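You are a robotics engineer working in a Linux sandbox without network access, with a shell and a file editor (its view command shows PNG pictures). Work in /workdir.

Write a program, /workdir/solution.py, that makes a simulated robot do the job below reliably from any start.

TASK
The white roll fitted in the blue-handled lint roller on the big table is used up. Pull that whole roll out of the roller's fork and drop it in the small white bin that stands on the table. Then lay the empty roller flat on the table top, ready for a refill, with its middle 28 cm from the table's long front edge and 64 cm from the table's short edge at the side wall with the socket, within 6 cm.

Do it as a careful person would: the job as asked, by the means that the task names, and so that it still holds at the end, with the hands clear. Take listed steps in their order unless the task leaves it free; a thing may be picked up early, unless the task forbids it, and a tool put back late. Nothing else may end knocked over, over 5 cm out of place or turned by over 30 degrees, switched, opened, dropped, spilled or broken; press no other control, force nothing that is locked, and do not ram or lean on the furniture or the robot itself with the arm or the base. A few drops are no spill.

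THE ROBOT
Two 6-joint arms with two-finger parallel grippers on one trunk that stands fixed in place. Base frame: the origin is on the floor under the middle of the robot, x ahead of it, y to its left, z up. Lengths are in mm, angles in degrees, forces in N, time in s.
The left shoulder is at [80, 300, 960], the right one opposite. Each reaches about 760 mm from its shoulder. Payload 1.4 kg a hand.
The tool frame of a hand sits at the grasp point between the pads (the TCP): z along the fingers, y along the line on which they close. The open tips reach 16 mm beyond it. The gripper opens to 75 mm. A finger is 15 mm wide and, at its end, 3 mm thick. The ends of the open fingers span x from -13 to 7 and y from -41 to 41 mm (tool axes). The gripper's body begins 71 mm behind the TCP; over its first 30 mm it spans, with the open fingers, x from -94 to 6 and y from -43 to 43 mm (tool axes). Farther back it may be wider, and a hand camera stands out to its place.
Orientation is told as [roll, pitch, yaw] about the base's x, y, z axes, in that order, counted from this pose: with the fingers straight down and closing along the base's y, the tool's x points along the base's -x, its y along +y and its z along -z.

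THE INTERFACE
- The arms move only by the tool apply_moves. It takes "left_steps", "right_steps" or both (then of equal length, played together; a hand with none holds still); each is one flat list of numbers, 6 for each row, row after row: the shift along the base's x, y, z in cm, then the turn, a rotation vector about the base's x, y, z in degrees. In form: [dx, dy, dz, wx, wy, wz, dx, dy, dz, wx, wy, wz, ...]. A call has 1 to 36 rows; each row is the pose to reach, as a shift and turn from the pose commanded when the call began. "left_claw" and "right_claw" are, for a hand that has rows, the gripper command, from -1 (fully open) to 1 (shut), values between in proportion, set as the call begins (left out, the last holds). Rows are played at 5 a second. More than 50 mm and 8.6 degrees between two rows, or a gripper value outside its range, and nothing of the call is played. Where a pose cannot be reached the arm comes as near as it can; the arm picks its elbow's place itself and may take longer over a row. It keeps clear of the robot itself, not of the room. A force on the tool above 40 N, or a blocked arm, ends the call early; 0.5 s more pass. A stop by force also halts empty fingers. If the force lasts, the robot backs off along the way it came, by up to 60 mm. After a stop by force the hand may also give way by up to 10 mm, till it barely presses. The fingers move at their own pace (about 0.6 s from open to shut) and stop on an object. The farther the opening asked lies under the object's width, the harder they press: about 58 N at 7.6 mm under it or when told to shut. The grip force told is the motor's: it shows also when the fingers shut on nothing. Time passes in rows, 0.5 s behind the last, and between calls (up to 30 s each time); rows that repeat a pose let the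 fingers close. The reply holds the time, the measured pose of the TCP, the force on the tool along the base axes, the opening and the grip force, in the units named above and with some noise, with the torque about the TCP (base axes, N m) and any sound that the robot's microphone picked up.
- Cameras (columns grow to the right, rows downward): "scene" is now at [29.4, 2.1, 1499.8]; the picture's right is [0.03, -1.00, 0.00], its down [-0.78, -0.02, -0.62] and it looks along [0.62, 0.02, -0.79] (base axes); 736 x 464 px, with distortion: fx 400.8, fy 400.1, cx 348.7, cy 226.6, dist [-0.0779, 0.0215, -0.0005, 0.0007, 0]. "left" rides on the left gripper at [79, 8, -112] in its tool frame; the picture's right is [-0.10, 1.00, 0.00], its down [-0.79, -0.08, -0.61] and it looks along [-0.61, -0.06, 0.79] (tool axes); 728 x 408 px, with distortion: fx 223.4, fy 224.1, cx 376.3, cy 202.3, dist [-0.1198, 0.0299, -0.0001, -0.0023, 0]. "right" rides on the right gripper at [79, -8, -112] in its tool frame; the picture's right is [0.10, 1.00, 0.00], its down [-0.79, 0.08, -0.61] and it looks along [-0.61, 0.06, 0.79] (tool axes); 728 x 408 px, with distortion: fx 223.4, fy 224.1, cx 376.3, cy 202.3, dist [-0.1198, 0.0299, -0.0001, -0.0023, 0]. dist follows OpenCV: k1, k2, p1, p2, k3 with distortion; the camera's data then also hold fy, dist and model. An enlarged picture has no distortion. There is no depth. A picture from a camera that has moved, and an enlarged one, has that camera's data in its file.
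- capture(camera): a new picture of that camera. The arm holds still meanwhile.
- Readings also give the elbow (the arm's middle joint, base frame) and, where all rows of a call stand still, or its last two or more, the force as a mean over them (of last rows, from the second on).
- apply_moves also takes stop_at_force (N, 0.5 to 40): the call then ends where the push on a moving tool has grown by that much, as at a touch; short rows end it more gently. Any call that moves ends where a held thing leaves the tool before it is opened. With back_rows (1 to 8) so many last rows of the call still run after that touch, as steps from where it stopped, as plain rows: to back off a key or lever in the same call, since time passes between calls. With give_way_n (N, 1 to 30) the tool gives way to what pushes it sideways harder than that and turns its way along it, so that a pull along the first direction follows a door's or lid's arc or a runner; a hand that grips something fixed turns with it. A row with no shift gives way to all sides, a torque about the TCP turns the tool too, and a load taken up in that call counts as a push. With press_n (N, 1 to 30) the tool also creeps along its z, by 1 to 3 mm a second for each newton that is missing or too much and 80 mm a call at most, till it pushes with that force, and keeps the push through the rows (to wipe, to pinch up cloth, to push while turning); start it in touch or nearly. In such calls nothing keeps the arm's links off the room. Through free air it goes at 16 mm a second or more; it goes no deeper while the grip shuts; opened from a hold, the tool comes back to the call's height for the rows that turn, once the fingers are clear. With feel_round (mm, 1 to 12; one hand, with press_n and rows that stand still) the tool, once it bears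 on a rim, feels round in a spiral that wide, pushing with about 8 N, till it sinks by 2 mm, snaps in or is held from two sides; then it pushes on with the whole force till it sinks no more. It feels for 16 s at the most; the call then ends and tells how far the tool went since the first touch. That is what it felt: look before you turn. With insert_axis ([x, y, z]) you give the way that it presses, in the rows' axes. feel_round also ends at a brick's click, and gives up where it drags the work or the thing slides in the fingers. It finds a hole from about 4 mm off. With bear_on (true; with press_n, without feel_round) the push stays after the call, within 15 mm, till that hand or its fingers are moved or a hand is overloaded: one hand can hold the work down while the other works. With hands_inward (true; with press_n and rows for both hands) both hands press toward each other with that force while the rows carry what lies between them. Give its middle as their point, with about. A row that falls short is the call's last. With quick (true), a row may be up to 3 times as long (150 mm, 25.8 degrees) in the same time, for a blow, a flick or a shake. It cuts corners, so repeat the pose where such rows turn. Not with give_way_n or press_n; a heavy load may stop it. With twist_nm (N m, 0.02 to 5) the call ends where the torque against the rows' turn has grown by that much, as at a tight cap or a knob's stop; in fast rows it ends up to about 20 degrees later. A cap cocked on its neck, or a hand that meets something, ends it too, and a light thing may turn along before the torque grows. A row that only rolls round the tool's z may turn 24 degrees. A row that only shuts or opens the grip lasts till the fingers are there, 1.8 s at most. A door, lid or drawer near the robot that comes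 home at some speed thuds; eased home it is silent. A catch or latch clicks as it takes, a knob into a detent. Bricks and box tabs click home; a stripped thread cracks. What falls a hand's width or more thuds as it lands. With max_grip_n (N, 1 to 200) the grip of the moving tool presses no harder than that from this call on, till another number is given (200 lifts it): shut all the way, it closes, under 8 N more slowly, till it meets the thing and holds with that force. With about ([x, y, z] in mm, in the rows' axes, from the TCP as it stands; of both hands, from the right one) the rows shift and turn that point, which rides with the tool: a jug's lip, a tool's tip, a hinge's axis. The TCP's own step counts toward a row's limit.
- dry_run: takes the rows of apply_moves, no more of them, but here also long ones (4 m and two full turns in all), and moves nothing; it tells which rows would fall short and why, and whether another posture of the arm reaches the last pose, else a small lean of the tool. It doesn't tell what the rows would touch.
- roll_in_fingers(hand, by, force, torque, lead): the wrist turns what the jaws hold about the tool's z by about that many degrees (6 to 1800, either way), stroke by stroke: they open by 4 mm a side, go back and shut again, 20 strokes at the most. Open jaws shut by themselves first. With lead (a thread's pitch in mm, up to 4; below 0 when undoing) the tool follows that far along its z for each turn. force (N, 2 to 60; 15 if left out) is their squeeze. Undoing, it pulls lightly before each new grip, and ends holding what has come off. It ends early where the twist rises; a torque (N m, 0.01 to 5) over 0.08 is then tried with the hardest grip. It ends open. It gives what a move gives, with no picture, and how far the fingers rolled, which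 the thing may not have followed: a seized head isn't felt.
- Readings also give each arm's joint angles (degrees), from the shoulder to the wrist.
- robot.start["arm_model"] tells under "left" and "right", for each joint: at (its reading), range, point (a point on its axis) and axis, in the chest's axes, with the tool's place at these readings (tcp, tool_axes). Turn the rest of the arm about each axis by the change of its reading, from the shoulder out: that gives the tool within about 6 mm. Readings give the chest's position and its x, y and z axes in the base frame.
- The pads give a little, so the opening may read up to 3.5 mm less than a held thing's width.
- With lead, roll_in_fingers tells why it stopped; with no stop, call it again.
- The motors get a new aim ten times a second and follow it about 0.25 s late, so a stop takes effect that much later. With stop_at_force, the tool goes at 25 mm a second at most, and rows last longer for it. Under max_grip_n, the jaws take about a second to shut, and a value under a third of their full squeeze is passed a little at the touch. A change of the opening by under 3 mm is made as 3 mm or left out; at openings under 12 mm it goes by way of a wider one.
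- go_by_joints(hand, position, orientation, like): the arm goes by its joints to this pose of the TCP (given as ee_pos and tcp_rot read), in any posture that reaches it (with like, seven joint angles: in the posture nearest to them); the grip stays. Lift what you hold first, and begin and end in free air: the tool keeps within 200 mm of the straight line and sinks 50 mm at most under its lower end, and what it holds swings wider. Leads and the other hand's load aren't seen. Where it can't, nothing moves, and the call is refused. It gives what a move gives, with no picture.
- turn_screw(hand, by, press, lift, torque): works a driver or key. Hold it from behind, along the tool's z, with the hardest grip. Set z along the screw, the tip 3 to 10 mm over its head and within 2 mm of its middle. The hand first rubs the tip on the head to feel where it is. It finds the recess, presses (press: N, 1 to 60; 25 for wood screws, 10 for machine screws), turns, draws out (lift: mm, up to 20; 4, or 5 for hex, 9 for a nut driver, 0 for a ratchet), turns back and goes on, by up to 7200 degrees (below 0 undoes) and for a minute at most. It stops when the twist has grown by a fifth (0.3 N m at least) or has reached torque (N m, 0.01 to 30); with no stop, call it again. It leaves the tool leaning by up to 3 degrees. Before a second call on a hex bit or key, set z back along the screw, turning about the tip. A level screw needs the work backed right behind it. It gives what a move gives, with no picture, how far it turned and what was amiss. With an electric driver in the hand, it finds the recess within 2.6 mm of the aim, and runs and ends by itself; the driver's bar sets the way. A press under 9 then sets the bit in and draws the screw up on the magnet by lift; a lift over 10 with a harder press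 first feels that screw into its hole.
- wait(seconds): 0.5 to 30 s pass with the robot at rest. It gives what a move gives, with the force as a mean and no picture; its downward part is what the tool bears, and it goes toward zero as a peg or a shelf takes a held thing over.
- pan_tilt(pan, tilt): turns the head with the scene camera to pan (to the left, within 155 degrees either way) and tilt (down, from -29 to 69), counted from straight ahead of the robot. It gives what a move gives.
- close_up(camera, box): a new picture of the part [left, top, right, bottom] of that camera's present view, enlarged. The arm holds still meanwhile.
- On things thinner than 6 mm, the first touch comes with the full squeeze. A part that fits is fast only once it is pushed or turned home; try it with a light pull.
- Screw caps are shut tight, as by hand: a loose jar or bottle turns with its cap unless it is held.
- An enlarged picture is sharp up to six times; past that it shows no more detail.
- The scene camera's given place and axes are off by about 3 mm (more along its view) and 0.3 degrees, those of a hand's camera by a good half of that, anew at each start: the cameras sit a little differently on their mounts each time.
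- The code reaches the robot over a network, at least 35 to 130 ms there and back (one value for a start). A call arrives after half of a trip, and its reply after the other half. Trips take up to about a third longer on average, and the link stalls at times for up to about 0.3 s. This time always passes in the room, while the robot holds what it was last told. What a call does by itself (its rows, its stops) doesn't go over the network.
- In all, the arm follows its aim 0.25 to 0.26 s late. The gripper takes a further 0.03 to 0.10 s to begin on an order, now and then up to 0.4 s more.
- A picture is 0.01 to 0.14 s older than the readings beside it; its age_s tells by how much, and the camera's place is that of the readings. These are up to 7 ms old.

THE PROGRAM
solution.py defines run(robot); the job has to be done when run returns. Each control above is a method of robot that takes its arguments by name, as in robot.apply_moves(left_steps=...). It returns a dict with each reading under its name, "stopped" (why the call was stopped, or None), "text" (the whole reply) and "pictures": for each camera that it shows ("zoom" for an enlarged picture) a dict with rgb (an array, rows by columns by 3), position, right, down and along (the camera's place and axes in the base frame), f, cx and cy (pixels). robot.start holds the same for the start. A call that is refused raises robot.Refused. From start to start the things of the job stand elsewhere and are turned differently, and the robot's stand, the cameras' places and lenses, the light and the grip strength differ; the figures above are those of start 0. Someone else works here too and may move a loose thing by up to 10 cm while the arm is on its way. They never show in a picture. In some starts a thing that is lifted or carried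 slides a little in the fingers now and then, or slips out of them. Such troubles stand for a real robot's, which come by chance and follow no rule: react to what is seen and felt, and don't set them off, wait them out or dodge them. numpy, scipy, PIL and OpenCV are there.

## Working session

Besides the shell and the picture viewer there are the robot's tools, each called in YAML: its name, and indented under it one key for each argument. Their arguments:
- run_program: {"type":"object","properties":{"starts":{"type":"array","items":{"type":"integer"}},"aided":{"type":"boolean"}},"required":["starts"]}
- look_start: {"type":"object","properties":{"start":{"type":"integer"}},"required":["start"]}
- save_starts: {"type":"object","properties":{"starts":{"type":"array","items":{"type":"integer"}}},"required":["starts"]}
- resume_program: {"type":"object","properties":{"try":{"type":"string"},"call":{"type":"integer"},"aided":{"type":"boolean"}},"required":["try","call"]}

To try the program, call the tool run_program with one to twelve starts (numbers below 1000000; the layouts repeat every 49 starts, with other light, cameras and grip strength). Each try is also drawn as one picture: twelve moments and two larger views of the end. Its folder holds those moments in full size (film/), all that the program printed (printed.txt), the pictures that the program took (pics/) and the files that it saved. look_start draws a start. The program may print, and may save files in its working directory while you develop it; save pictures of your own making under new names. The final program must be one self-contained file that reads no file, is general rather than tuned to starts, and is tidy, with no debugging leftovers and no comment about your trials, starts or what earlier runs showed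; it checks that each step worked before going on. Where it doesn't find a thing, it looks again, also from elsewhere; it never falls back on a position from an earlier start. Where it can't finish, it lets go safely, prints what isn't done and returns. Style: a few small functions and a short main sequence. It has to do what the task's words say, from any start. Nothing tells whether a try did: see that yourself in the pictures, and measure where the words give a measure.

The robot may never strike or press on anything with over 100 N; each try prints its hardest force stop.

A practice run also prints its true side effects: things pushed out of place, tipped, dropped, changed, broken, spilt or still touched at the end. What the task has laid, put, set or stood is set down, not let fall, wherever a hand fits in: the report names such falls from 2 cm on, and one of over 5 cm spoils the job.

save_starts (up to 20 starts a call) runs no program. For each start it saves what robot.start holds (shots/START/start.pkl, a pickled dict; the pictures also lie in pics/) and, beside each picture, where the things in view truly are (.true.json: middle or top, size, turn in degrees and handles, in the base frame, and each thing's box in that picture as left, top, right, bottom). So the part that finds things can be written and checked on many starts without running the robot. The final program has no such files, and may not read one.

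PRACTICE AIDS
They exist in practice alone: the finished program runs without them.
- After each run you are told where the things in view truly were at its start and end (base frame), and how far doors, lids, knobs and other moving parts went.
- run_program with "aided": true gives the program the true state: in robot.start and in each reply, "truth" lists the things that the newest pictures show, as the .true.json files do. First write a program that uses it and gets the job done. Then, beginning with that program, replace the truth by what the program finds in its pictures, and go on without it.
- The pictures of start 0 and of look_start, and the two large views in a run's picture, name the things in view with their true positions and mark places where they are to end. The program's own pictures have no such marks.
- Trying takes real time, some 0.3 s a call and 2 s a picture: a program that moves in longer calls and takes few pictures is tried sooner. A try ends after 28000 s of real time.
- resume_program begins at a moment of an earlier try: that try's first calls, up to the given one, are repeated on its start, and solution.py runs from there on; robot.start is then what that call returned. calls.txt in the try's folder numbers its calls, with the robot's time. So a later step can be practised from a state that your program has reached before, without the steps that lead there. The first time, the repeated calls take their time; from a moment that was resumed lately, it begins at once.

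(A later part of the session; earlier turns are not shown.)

run_program:
  starts: [2033,2034,2035,2036,2037,2038,2039,2040,2041,2042,2043,2044]

```text
start 2033: the program ran to its end; ended at 198 s after 158 calls; force stops 0; side effects: none; picture: runs/037_start2033/film.png
truly, at the start (base frame, mm): blue lint roller middle [438.0, 25.0, 774.0], turned -172.0 degrees; table bin middle [544.0, -251.0, 820.0], turned 142.0 degrees; clothes care table top [618.0, 300.0, 760.0], turned -45.0 degrees; blue roller drum middle [448.0, -48.0, 779.0], turned to 0.0 degrees (shut 0.0, open 360.0); polo shirt middle [464.0, 649.0, 762.0], its own corners (two of the hem, then the upper outer ends) [[77.0, 613.0, 762.0], [428.0, 260.0, 762.0], [844.0, 487.0, 761.0], [303.0, 1029.0, 761.0]], the middle of its top edge [686.0, 870.0, 762.0], 100% lying open; blue roller's outer sheet middle [749.0, 170.0, 780.0], its own corners [[734.0, 218.0, 807.0], [788.0, 136.0, 807.0], [758.0, 116.0, 802.0], [704.0, 199.0, 802.0]], 48% lying open
truly, at the end (base frame, mm): blue lint roller middle [606.0, 26.0, 768.0], turned 119.0 degrees; blue roller's fitted roll middle [563.0, -250.0, 820.0], turned -174.0 degrees; table bin middle [544.0, -251.0, 820.0], turned 142.0 degrees; clothes care table top [618.0, 300.0, 760.0], turned -45.0 degrees; polo shirt middle [464.0, 649.0, 762.0], its own corners (two of the hem, then the upper outer ends) [[77.0, 613.0, 762.0], [428.0, 260.0, 762.0], [844.0, 487.0, 761.0], [303.0, 1029.0, 761.0]], the middle of its top edge [686.0, 870.0, 762.0], 100% lying open; dusting cloth middle [39.0, 715.0, 763.0], its own corners [[-75.0, 707.0, 763.0], [44.0, 604.0, 764.0], [149.0, 722.0, 763.0], [30.0, 824.0, 764.0]],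 100% lying open; blue roller drum middle [563.0, -250.0, 820.0], turned to 19.5 degrees (shut 0.0, open 360.0)
truly, parts that move: blue roller drum turns from 0 (shut) to 360 (open) degrees: 0 at the start, -0.9 to 19.5 on the way, 19.5 at the end; top care table drawer slides from 0 (shut) to 359 (open) mm: 0 at the start, 0 to 0 on the way, 0 at the end; wrapped refill drum turns from 0 (shut) to 360 (open) degrees: 0 at the start, 0 to 0 on the way, 0 at the end

start 2034: the program ran to its end; ended at 197 s after 162 calls; force stops 0; side effects: none; picture: runs/037_start2034/film.png
truly, at the start (base frame, mm): blue lint roller middle [367.0, -23.0, 774.0], turned -104.0 degrees; table bin middle [572.0, -245.0, 820.0], turned 76.0 degrees; clothes care table top [583.0, 335.0, 760.0], turned -45.0 degrees; blue roller drum middle [439.0, -42.0, 779.0], turned to 0.0 degrees (shut 0.0, open 360.0); blue roller's outer sheet middle [714.0, 205.0, 780.0], its own corners [[699.0, 254.0, 807.0], [752.0, 171.0, 807.0], [722.0, 152.0, 802.0], [669.0, 234.0, 802.0]], 48% lying open; polo shirt middle [429.0, 684.0, 762.0], its own corners (two of the hem, then the upper outer ends) [[42.0, 649.0, 762.0], [393.0, 295.0, 762.0], [809.0, 522.0, 761.0], [268.0, 1064.0, 761.0]], the middle of its top edge [650.0, 905.0, 762.0], 100% lying open; wrapped refill drum middle [824.0, 293.0, 779.0], turned to 0.0 degrees (shut 0.0, open 360.0); refill wrapper middle [824.0, 293.0, 780.0], its own corners [[780.0, 316.0, 799.0], [865.0, 267.0, 799.0], [864.0, 265.0, 799.0], [779.0, 314.0, 799.0]], 37% lying open
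truly, at the end (base frame, mm): blue lint roller middle [560.0, 63.0, 768.0], turned -159.0 degrees; blue roller's fitted roll middle [588.0, -248.0, 818.0], turned -163.0 degrees; table bin middle [573.0, -245.0, 820.0], turned 76.0 degrees; clothes care table top [583.0, 335.0, 760.0], turned -45.0 degrees; polo shirt middle [429.0, 684.0, 762.0], its own corners (two of the hem, then the upper outer ends) [[42.0, 649.0, 762.0], [393.0, 295.0, 762.0], [809.0, 522.0, 761.0], [268.0, 1064.0, 761.0]], the middle of its top edge [650.0, 905.0, 762.0], 100% lying open; blue roller drum middle [588.0, -248.0, 818.0], turned to 25.1 degrees (shut 0.0, open 360.0)
truly, parts that move: blue roller drum turns from 0 (shut) to 360 (open) degrees: 0 at the start, -6.2 to 25.1 on the way, 25.1 at the end; wrapped refill drum turns from 0 (shut) to 360 (open) degrees: 0 at the start, 0 to 0 on the way, 0 at the end; top care table drawer slides from 0 (shut) to 359 (open) mm: 0 at the start, 0 to 0 on the way, 0 at the end

start 2035: the program ran to its end; ended at 206 s after 163 calls; force stops 0; side effects: none; picture: runs/037_start2035/film.png
truly, at the start (base frame, mm): blue lint roller middle [447.0, 11.0, 774.0], turned -53.0 degrees; table bin middle [558.0, -192.0, 820.0], turned 37.0 degrees; clothes care table top [583.0, 335.0, 760.0], turned -45.0 degrees; blue roller drum middle [505.0, 56.0, 779.0], turned to 0.0 degrees (shut 0.0, open 360.0); blue roller's outer sheet middle [714.0, 205.0, 780.0], its own corners [[699.0, 254.0, 807.0], [752.0, 171.0, 807.0], [722.0, 152.0, 802.0], [669.0, 234.0, 802.0]], 48% lying open; polo shirt middle [429.0, 684.0, 762.0], its own corners (two of the hem, then the upper outer ends) [[42.0, 649.0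, 762.0], [393.0, 295.0, 762.0], [809.0, 522.0, 761.0], [268.0, 1064.0, 761.0]], the middle of its top edge [650.0, 905.0, 762.0], 100% lying open; wrapped refill drum middle [824.0, 293.0, 779.0], turned to 0.0 degrees (shut 0.0, open 360.0); refill wrapper middle [824.0, 293.0, 780.0], its own corners [[780.0, 316.0, 799.0], [865.0, 267.0, 799.0], [864.0, 265.0, 799.0], [779.0, 314.0, 799.0]], 37% lying open
truly, at the end (base frame, mm): blue lint roller middle [555.0, 69.0, 768.0], turned -168.0 degrees; blue roller's fitted roll middle [569.0, -186.0, 817.0], turned -164.0 degrees; table bin middle [559.0, -191.0, 820.0], turned 37.0 degrees; clothes care table top [583.0, 335.0, 760.0], turned -45.0 degrees; polo shirt middle [429.0, 684.0, 762.0], its own corners (two of the hem, then the upper outer ends) [[42.0, 649.0, 762.0], [393.0, 295.0, 762.0], [809.0, 522.0, 761.0], [268.0, 1064.0, 761.0]], the middle of its top edge [650.0, 905.0, 762.0], 100% lying open
truly, parts that move: blue roller drum turns from 0 (shut) to 360 (open) degrees: 0 at the start, -11.6 to 11.5 on the way, 11.4 at the end; wrapped refill drum turns from 0 (shut) to 360 (open) degrees: 0 at the start, 0 to 0 on the way, 0 at the end; top care table drawer slides from 0 (shut) to 359 (open) mm: 0 at the start, 0 to 0 on the way, 0 at the end

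start 2036: the program ran to its end; ended at 209 s after 174 calls; force stops 0; side effects: none; picture: runs/037_start2036/film.png
truly, at the start (base frame, mm): blue lint roller middle [383.0, -40.0, 774.0], turned -4.0 degrees; blue roller's fitted roll middle [387.0, 33.0, 779.0], turned -4.0 degrees; table bin middle [493.0, -227.0, 820.0], turned 103.0 degrees; clothes care table top [547.0, 300.0, 760.0], turned -45.0 degrees; blue roller drum middle [387.0, 33.0, 779.0], turned to 0.0 degrees (shut 0.0, open 360.0); blue roller's outer sheet middle [679.0, 170.0, 780.0], its own corners [[664.0, 218.0, 807.0], [717.0, 136.0, 807.0], [687.0, 116.0, 802.0], [634.0, 199.0, 802.0]], 48% lying open; polo shirt middle [394.0, 649.0, 762.0], its own corners (two of the hem, then the upper outer ends) [[6.0, 613.0, 762.0], [358.0, 260.0, 762.0], [774.0, 487.0, 761.0], [233.0, 1029.0, 761.0]], the middle of its top edge [615.0, 870.0, 762.0], 100% lying open; wrapped refill drum middle [788.0, 258.0, 779.0], turned to 0.0 degrees (shut 0.0, open 360.0); refill wrapper middle [788.0, 258.0, 780.0], its own corners [[745.0, 281.0, 799.0], [830.0, 232.0, 799.0], [829.0, 230.0, 799.0], [744.0, 279.0, 799.0]], 37% lying open; top care table drawer middle [750.0, -278.0, 618.0], slid to 0.0 (shut 0.0, open 359.0)
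truly, at the end (base frame, mm): blue lint roller middle [527.0, 21.0, 768.0], turned -147.0 degrees; blue roller's fitted roll middle [509.0, -226.0, 819.0], turned 177.0 degrees; table bin middle [494.0, -227.0, 820.0], turned 103.0 degrees; clothes care table top [547.0, 300.0, 760.0], turned -45.0 degrees; polo shirt middle [394.0, 649.0, 762.0], its own corners (two of the hem, then the upper outer ends) [[6.0, 613.0, 762.0], [358.0, 260.0, 762.0], [774.0, 487.0, 761.0], [233.0, 1029.0, 761.0]], the middle of its top edge [615.0, 870.0, 762.0], 100% lying open; blue roller drum middle [509.0, -226.0, 819.0], turned to -7.3 degrees (shut 0.0, open 360.0)
truly, parts that move: blue roller drum turns from 0 (shut) to 360 (open) degrees: 0 at the start, -17.9 to 0 on the way, -7.3 at the end; wrapped refill drum turns from 0 (shut) to 360 (open) degrees: 0 at the start, 0 to 0 on the way, 0 at the end; top care table drawer slides from 0 (shut) to 359 (open) mm: 0 at the start, 0 to 0 on the way, 0 at the end; fabric spray pump slides from 0 (shut) to 5 (open) mm: -0 at the start, -0 to -0 on the way, -0 at the end

start 2037: the program ran to its end; ended at 216 s after 174 calls; force stops 0; side effects: none; picture: runs/037_start2037/film.png
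truly, at the start (base frame, mm): blue lint roller middle [484.0, 73.0, 774.0], turned -11.0 degrees; table bin middle [506.0, -179.0, 820.0], turned 46.0 degrees; clothes care table top [583.0, 335.0, 760.0], turned -45.0 degrees; blue roller drum middle [498.0, 145.0, 779.0], turned to 0.0 degrees (shut 0.0, open 360.0); blue roller's outer sheet middle [714.0, 205.0, 780.0], its own corners [[699.0, 254.0, 807.0], [752.0, 171.0, 807.0], [722.0, 152.0, 802.0], [669.0, 234.0, 802.0]], 48% lying open; polo shirt middle [429.0, 684.0, 762.0], its own corners (two of the hem, then the upper outer ends) [[42.0, 649.0, 762.0], [393.0, 295.0, 762.0], [809.0, 522.0, 761.0], [268.0, 1064.0, 761.0]], the middle of its top edge [650.0, 905.0, 762.0], 100% lying open; wrapped refill drum middle [824.0, 293.0, 779.0], turned to 0.0 degrees (shut 0.0, open 360.0); refill wrapper middle [824.0, 293.0, 780.0], its own corners [[780.0, 316.0, 799.0], [865.0, 267.0, 799.0], [864.0, 265.0, 799.0], [779.0, 314.0, 799.0]], 37% lying open
truly, at the end (base frame, mm): blue lint roller middle [575.0, 48.0, 768.0], turned -139.0 degrees; blue roller's fitted roll middle [523.0, -181.0, 819.0], turned -178.0 degrees; table bin middle [507.0, -179.0, 820.0], turned 46.0 degrees; clothes care table top [583.0, 335.0, 760.0], turned -45.0 degrees; polo shirt middle [429.0, 684.0, 762.0], its own corners (two of the hem, then the upper outer ends) [[42.0, 649.0, 762.0], [393.0, 295.0, 762.0], [809.0, 522.0, 761.0], [268.0, 1064.0, 761.0]], the middle of its top edge [650.0, 905.0, 762.0], 100% lying open; dusting cloth middle [4.0, 750.0, 763.0], its own corners [[-110.0, 742.0, 763.0], [9.0, 639.0, 764.0], [113.0, 757.0, 763.0], [-6.0, 860.0, 764.0]], 100% lying open; blue roller drum middle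 [523.0, -181.0, 819.0], turned to 0.1 degrees (shut 0.0, open 360.0)
truly, parts that move: blue roller drum turns from 0 (shut) to 360 (open) degrees: 0 at the start, -1 to 1.4 on the way, 0.1 at the end; wrapped refill drum turns from 0 (shut) to 360 (open) degrees: 0 at the start, 0 to 0 on the way, 0 at the end; top care table drawer slides from 0 (shut) to 359 (open) mm: 0 at the start, 0 to 0 on the way, 0 at the end; fabric spray pump slides from 0 (shut) to 5 (open) mm: -0 at the start, -0 to -0 on the way, -0 at the end

start 2038: the program ran to its end; ended at 187 s after 149 calls; force stops 0; side effects: none; picture: runs/037_start2038/film.png
truly, at the start (base frame, mm): blue lint roller middle [412.0, 273.0, 774.0], turned -129.0 degrees; table bin middle [442.0, 36.0, 820.0], turned 67.0 degrees; clothes care table top [547.0, 371.0, 760.0], turned -45.0 degrees; blue roller drum middle [468.0, 226.0, 779.0], turned to 0.0 degrees (shut 0.0, open 360.0); blue roller's outer sheet middle [679.0, 240.0, 780.0], its own corners [[664.0, 289.0, 807.0], [717.0, 207.0, 807.0], [687.0, 187.0, 802.0], [634.0, 269.0, 802.0]], 48% lying open; wrapped refill drum middle [788.0, 329.0, 779.0], turned to 0.0 degrees (shut 0.0, open 360.0); refill wrapper middle [788.0, 329.0, 780.0], its own corners [[745.0, 351.0, 799.0], [830.0, 302.0, 799.0], [829.0, 301.0, 799.0], [744.0, 350.0, 799.0]], 37% lying open; polo shirt middle [394.0, 719.0, 762.0], its own corners (two of the hem, then the upper outer ends) [[6.0, 684.0, 762.0], [358.0, 331.0, 762.0], [774.0, 558.0, 761.0], [233.0, 1100.0, 761.0]], the middle of its top edge [615.0, 940.0, 762.0], 100% lying open
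truly, at the end (base frame, mm): blue lint roller middle [525.0, 116.0, 768.0], turned -132.0 degrees; blue roller's fitted roll middle [449.0, 47.0, 817.0], turned -102.0 degrees; table bin middle [443.0, 36.0, 820.0], turned 66.0 degrees; clothes care table top [547.0, 371.0, 760.0], turned -45.0 degrees; polo shirt middle [394.0, 719.0, 762.0], its own corners (two of the hem, then the upper outer ends) [[6.0, 684.0, 762.0], [358.0, 331.0, 762.0], [774.0, 558.0, 761.0], [233.0, 1100.0, 761.0]], the middle of its top edge [615.0, 940.0, 762.0], 100% lying open
truly, parts that move: blue roller drum turns from 0 (shut) to 360 (open) degrees: 0 at the start, -5.3 to 44.4 on the way, 44.4 at the end; wrapped refill drum turns from 0 (shut) to 360 (open) degrees: 0 at the start, 0 to 0 on the way, 0 at the end; fabric spray pump slides from 0 (shut) to 5 (open) mm: -0 at the start, -0 to -0 on the way, -0 at the end; top care table drawer slides from 0 (shut) to 359 (open) mm: 0 at the start, 0 to 0 on the way, 0 at the end

start 2039: the program ran to its end; ended at 251 s after 206 calls; force stops 0; side effects: none; picture: runs/037_start2039/film.png
truly, at the start (base frame, mm): blue lint roller middle [420.0, -99.0, 774.0], turned -61.0 degrees; table bin middle [629.0, -275.0, 820.0], turned 124.0 degrees; clothes care table top [583.0, 264.0, 760.0], turned -45.0 degrees; blue roller drum middle [484.0, -63.0, 779.0], turned to 0.0 degrees (shut 0.0, open 360.0); polo shirt middle [429.0, 613.0, 762.0], its own corners (two of the hem, then the upper outer ends) [[42.0, 578.0, 762.0], [393.0, 225.0, 762.0], [809.0, 452.0, 761.0], [268.0, 993.0, 761.0]], the middle of its top edge [650.0, 834.0, 762.0], 100% lying open; blue roller's outer sheet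 middle [714.0, 134.0, 780.0], its own corners [[699.0, 183.0, 807.0], [752.0, 101.0, 807.0], [722.0, 81.0, 802.0], [669.0, 163.0, 802.0]], 48% lying open; wrapped refill drum middle [824.0, 223.0, 779.0], turned to 0.0 degrees (shut 0.0, open 360.0); refill wrapper middle [824.0, 223.0, 780.0], its own corners [[780.0, 245.0, 799.0], [865.0, 196.0, 799.0], [864.0, 195.0, 799.0], [779.0, 244.0, 799.0]], 37% lying open
truly, at the end (base frame, mm): blue lint roller middle [555.0, 7.0, 768.0], turned -150.0 degrees; blue roller's fitted roll middle [644.0, -276.0, 818.0], turned 175.0 degrees; table bin middle [630.0, -275.0, 820.0], turned 124.0 degrees; clothes care table top [583.0, 264.0, 760.0], turned -45.0 degrees; polo shirt middle [429.0, 613.0, 762.0], its own corners (two of the hem, then the upper outer ends) [[42.0, 578.0, 762.0], [393.0, 225.0, 762.0], [809.0, 452.0, 761.0], [268.0, 993.0, 761.0]], the middle of its top edge [650.0, 834.0, 762.0], 100% lying open; dusting cloth middle [4.0, 680.0, 763.0], its own corners [[-110.0, 671.0, 763.0], [9.0, 569.0, 764.0], [113.0, 686.0, 763.0], [-6.0, 789.0, 764.0]], 100% lying open; blue roller drum middle [644.0, -276.0, 818.0], turned to -30.6 degrees (shut 0.0, open 360.0)
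truly, parts that move: blue roller drum turns from 0 (shut) to 360 (open) degrees: 0 at the start, -33 to 0 on the way, -30.6 at the end; wrapped refill drum turns from 0 (shut) to 360 (open) degrees: 0 at the start, 0 to 0 on the way, 0 at the end; top care table drawer slides from 0 (shut) to 359 (open) mm: 0 at the start, 0 to 0 on the way, 0 at the end; fabric spray pump slides from 0 (shut) to 5 (open) mm: -0 at the start, -0 to -0 on the way, -0 at the end

start 2040: the program ran to its end; ended at 156 s after 129 calls; force stops 0; side effects: none; picture: runs/037_start2040/film.png
truly, at the start (base frame, mm): blue lint roller middle [461.0, 169.0, 774.0], turned 171.0 degrees; blue roller's fitted roll middle [450.0, 97.0, 779.0], turned 171.0 degrees; table bin middle [548.0, -136.0, 820.0], turned 61.0 degrees; clothes care table top [583.0, 264.0, 760.0], turned -45.0 degrees; blue roller drum middle [450.0, 97.0, 779.0], turned to 0.0 degrees (shut 0.0, open 360.0); polo shirt middle [429.0, 613.0, 762.0], its own corners (two of the hem, then the upper outer ends) [[42.0, 578.0, 762.0], [393.0, 225.0, 762.0], [809.0, 452.0, 761.0], [268.0, 993.0, 761.0]], the middle of its top edge [650.0, 834.0, 762.0], 100% lying open; blue roller's outer sheet middle [714.0, 134.0, 780.0], its own corners [[699.0, 183.0, 807.0], [752.0, 101.0, 807.0], [722.0, 81.0, 802.0], [669.0, 163.0, 802.0]], 48% lying open; wrapped refill drum middle [824.0, 223.0, 779.0], turned to 0.0 degrees (shut 0.0, open 360.0); refill wrapper middle [824.0, 223.0, 780.0], its own corners [[780.0, 245.0, 799.0], [865.0, 196.0, 799.0], [864.0, 195.0, 799.0], [779.0, 244.0, 799.0]], 37% lying open
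truly, at the end (base frame, mm): blue lint roller middle [557.0, 18.0, 768.0], turned 80.0 degrees; blue roller's fitted roll middle [555.0, -124.0, 818.0], turned -111.0 degrees; table bin middle [549.0, -136.0, 820.0], turned 61.0 degrees; clothes care table top [583.0, 264.0, 760.0], turned -45.0 degrees; polo shirt middle [429.0, 613.0, 762.0], its own corners (two of the hem, then the upper outer ends) [[42.0, 578.0, 762.0], [393.0, 225.0, 762.0], [809.0, 452.0, 761.0], [268.0, 993.0, 761.0]], the middle of its top edge [650.0, 834.0, 762.0], 100% lying open
truly, parts that move: blue roller drum turns from 0 (shut) to 360 (open) degrees: 0 at the start, -0.8 to 84.8 on the way, 84.8 at the end; wrapped refill drum turns from 0 (shut) to 360 (open) degrees: 0 at the start, 0 to 0 on the way, 0 at the end; fabric spray pump slides from 0 (shut) to 5 (open) mm: -0 at the start, -0 to -0 on the way, -0 at the end; top care table drawer slides from 0 (shut) to 359 (open) mm: 0 at the start, 0 to 0 on the way, 0 at the end

start 2041: the program ran to its end; ended at 192 s after 156 calls; force stops 0; side effects: none; picture: runs/037_start2041/film.png
truly, at the start (base frame, mm): blue lint roller middle [434.0, 69.0, 774.0], turned 66.0 degrees; blue roller's fitted roll middle [367.0, 99.0, 779.0], turned 66.0 degrees; table bin middle [535.0, -189.0, 820.0], turned -83.0 degrees; clothes care table top [547.0, 300.0, 760.0], turned -45.0 degrees; blue roller drum middle [367.0, 99.0, 779.0], turned to 0.0 degrees (shut 0.0, open 360.0); blue roller's outer sheet middle [679.0, 170.0, 780.0], its own corners [[664.0, 218.0, 807.0], [717.0, 136.0, 807.0], [687.0, 116.0, 802.0], [634.0, 199.0, 802.0]], 48% lying open; polo shirt middle [394.0,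 649.0, 762.0], its own corners (two of the hem, then the upper outer ends) [[6.0, 613.0, 762.0], [358.0, 260.0, 762.0], [774.0, 487.0, 761.0], [233.0, 1029.0, 761.0]], the middle of its top edge [615.0, 870.0, 762.0], 100% lying open; wrapped refill drum middle [788.0, 258.0, 779.0], turned to 0.0 degrees (shut 0.0, open 360.0); refill wrapper middle [788.0, 258.0, 780.0], its own corners [[745.0, 281.0, 799.0], [830.0, 232.0, 799.0], [829.0, 230.0, 799.0], [744.0, 279.0, 799.0]], 37% lying open; top care table drawer middle [750.0, -278.0, 618.0], slid to 0.0 (shut 0.0, open 359.0)
truly, at the end (base frame, mm): blue lint roller middle [519.0, 30.0, 768.0], turned -179.0 degrees; blue roller's fitted roll middle [551.0, -181.0, 820.0], turned -153.0 degrees; table bin middle [536.0, -188.0, 820.0], turned -83.0 degrees; clothes care table top [547.0, 300.0, 760.0], turned -45.0 degrees; polo shirt middle [394.0, 649.0, 762.0], its own corners (two of the hem, then the upper outer ends) [[6.0, 613.0, 762.0], [358.0, 260.0, 762.0], [774.0, 487.0, 761.0], [233.0, 1029.0, 761.0]], the middle of its top edge [615.0, 870.0, 762.0], 100% lying open
truly, parts that move: blue roller drum turns from 0 (shut) to 360 (open) degrees: 0 at the start, -33.2 to 0.1 on the way, -33.2 at the end; wrapped refill drum turns from 0 (shut) to 360 (open) degrees: 0 at the start, 0 to 0 on the way, 0 at the end; top care table drawer slides from 0 (shut) to 359 (open) mm: 0 at the start, 0 to 0 on the way, 0 at the end; fabric spray pump slides from 0 (shut) to 5 (open) mm: -0 at the start, -0 to -0 on the way, -0 at the end

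start 2042: the program ran to its end; ended at 216 s after 168 calls; force stops 0; side effects: none; picture: runs/037_start2042/film.png
truly, at the start (base frame, mm): blue lint roller middle [303.0, 51.0, 774.0], turned -53.0 degrees; blue roller's fitted roll middle [362.0, 95.0, 779.0], turned -53.0 degrees; table bin middle [499.0, -34.0, 820.0], turned 147.0 degrees; clothes care table top [547.0, 300.0, 760.0], turned -45.0 degrees; blue roller drum middle [362.0, 95.0, 779.0], turned to 0.0 degrees (shut 0.0, open 360.0); blue roller's outer sheet middle [679.0, 170.0, 780.0], its own corners [[664.0, 218.0, 807.0], [717.0, 136.0, 807.0], [687.0, 116.0, 802.0], [634.0, 199.0, 802.0]], 48% lying open; polo shirt middle [394.0, 649.0, 762.0], its own corners (two of the hem, then the upper outer ends) [[6.0, 613.0, 762.0], [358.0, 260.0, 762.0], [774.0, 487.0, 761.0], [233.0, 1029.0, 761.0]], the middle of its top edge [615.0, 870.0, 762.0], 100% lying open; wrapped refill drum middle [788.0, 258.0, 779.0], turned to 0.0 degrees (shut 0.0, open 360.0); refill wrapper middle [788.0, 258.0, 780.0], its own corners [[745.0, 281.0, 799.0], [830.0, 232.0, 799.0], [829.0, 230.0, 799.0], [744.0, 279.0, 799.0]], 37% lying open; top care table drawer middle [750.0, -278.0, 618.0], slid to 0.0 (shut 0.0, open 359.0)
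truly, at the end (base frame, mm): blue lint roller middle [536.0, 36.0, 768.0], turned -92.0 degrees; blue roller's fitted roll middle [511.0, -19.0, 820.0], turned -145.0 degrees; table bin middle [500.0, -33.0, 820.0], turned 147.0 degrees; clothes care table top [547.0, 300.0, 760.0], turned -45.0 degrees; polo shirt middle [394.0, 649.0, 762.0], its own corners (two of the hem, then the upper outer ends) [[6.0, 613.0, 762.0], [358.0, 260.0, 762.0], [774.0, 487.0, 761.0], [233.0, 1029.0, 761.0]], the middle of its top edge [615.0, 870.0, 762.0], 100% lying open
truly, parts that move: blue roller drum turns from 0 (shut) to 360 (open) degrees: 0 at the start, -18.3 to 0.2 on the way, -18.3 at the end; wrapped refill drum turns from 0 (shut) to 360 (open) degrees: 0 at the start, 0 to 0 on the way, 0 at the end; top care table drawer slides from 0 (shut) to 359 (open) mm: 0 at the start, 0 to 0 on the way, 0 at the end; fabric spray pump slides from 0 (shut) to 5 (open) mm: -0 at the start, -0 to -0 on the way, -0 at the end

start 2043: the program ran to its end; ended at 204 s after 164 calls; force stops 0; side effects: none; picture: runs/037_start2043/film.png
truly, at the start (base frame, mm): blue lint roller middle [345.0, 107.0, 774.0], turned 80.0 degrees; blue roller's fitted roll middle [273.0, 119.0, 779.0], turned 80.0 degrees; table bin middle [544.0, -190.0, 820.0], turned -178.0 degrees; clothes care table top [547.0, 300.0, 760.0], turned -45.0 degrees; blue roller drum middle [273.0, 119.0, 779.0], turned to 0.0 degrees (shut 0.0, open 360.0); blue roller's outer sheet middle [679.0, 170.0, 780.0], its own corners [[664.0, 218.0, 807.0], [717.0, 136.0, 807.0], [687.0, 116.0, 802.0], [634.0, 199.0, 802.0]], 48% lying open; polo shirt middle [394.0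, 649.0, 762.0], its own corners (two of the hem, then the upper outer ends) [[6.0, 613.0, 762.0], [358.0, 260.0, 762.0], [774.0, 487.0, 761.0], [233.0, 1029.0, 761.0]], the middle of its top edge [615.0, 870.0, 762.0], 100% lying open; wrapped refill drum middle [788.0, 258.0, 779.0], turned to 0.0 degrees (shut 0.0, open 360.0); wrapped refill roll middle [788.0, 258.0, 779.0], turned -30.0 degrees; refill wrapper middle [788.0, 258.0, 780.0], its own corners [[745.0, 281.0, 799.0], [830.0, 232.0, 799.0], [829.0, 230.0, 799.0], [744.0, 279.0, 799.0]], 37% lying open; top care table drawer middle [750.0, -278.0, 618.0], slid to 0.0 (shut 0.0, open 359.0)
truly, at the end (base frame, mm): blue lint roller middle [526.0, 30.0, 768.0], turned -179.0 degrees; blue roller's fitted roll middle [559.0, -190.0, 817.0], turned -179.0 degrees; table bin middle [545.0, -190.0, 820.0], turned -178.0 degrees; clothes care table top [547.0, 300.0, 760.0], turned -45.0 degrees; polo shirt middle [394.0, 649.0, 762.0], its own corners (two of the hem, then the upper outer ends) [[6.0, 613.0, 762.0], [358.0, 260.0, 762.0], [774.0, 487.0, 761.0], [233.0, 1029.0, 761.0]], the middle of its top edge [615.0, 870.0, 762.0], 100% lying open; blue roller drum middle [559.0, -190.0, 817.0], turned to -13.2 degrees (shut 0.0, open 360.0)
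truly, parts that move: blue roller drum turns from 0 (shut) to 360 (open) degrees: 0 at the start, -16.5 to 0 on the way, -13.2 at the end; wrapped refill drum turns from 0 (shut) to 360 (open) degrees: 0 at the start, 0 to 0 on the way, 0 at the end; top care table drawer slides from 0 (shut) to 359 (open) mm: 0 at the start, 0 to 0 on the way, 0 at the end; fabric spray pump slides from 0 (shut) to 5 (open) mm: -0 at the start, -0 to -0 on the way, -0 at the end

start 2044: the program ran to its end; ended at 197 s after 153 calls; force stops 0; side effects: none; picture: runs/037_start2044/film.png
truly, at the start (base frame, mm): blue lint roller middle [590.0, 109.0, 774.0], turned 58.0 degrees; table bin middle [494.0, -86.0, 820.0], turned 76.0 degrees; clothes care table top [583.0, 335.0, 760.0], turned -45.0 degrees; blue roller drum middle [528.0, 148.0, 779.0], turned to 0.0 degrees (shut 0.0, open 360.0); blue roller's outer sheet middle [714.0, 205.0, 780.0], its own corners [[699.0, 254.0, 807.0], [752.0, 171.0, 807.0], [722.0, 152.0, 802.0], [669.0, 234.0, 802.0]], 48% lying open; polo shirt middle [429.0, 684.0, 762.0], its own corners (two of the hem, then the upper outer ends) [[42.0, 649.0, 762.0], [393.0, 295.0, 762.0], [809.0, 522.0, 761.0], [268.0, 1064.0, 761.0]], the middle of its top edge [650.0, 905.0, 762.0], 100% lying open; wrapped refill drum middle [824.0, 293.0, 779.0], turned to 0.0 degrees (shut 0.0, open 360.0); refill wrapper middle [824.0, 293.0, 780.0], its own corners [[780.0, 316.0, 799.0], [865.0, 267.0, 799.0], [864.0, 265.0, 799.0], [779.0, 314.0, 799.0]], 37% lying open
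truly, at the end (base frame, mm): blue lint roller middle [558.0, 63.0, 768.0], turned -140.0 degrees; blue roller's fitted roll middle [510.0, -81.0, 819.0], turned -153.0 degrees; table bin middle [494.0, -86.0, 820.0], turned 76.0 degrees; clothes care table top [583.0, 335.0, 760.0], turned -45.0 degrees; polo shirt middle [429.0, 684.0, 762.0], its own corners (two of the hem, then the upper outer ends) [[42.0, 649.0, 762.0], [393.0, 295.0, 762.0], [809.0, 522.0, 761.0], [268.0, 1064.0, 761.0]], the middle of its top edge [650.0, 905.0, 762.0], 100% lying open
truly, parts that move: blue roller drum turns from 0 (shut) to 360 (open) degrees: 0 at the start, -76 to 0 on the way, -63.3 at the end; wrapped refill drum turns from 0 (shut) to 360 (open) degrees: 0 at the start, 0 to 0 on the way, 0 at the end; fabric spray pump slides from 0 (shut) to 5 (open) mm: -0 at the start, -0 to -0 on the way, -0 at the end; top care table drawer slides from 0 (shut) to 359 (open) mm: 0 at the start, 0 to 0 on the way, 0 at the end
```

```bash
cd /workdir && cmp solution.py backup/final_b.py && echo same && wc -l solution.py && ls runs | tail -5
```

```text
same
1023 solution.py
037_start2040
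037_start2041
037_start2042
037_start2043
037_start2044
```

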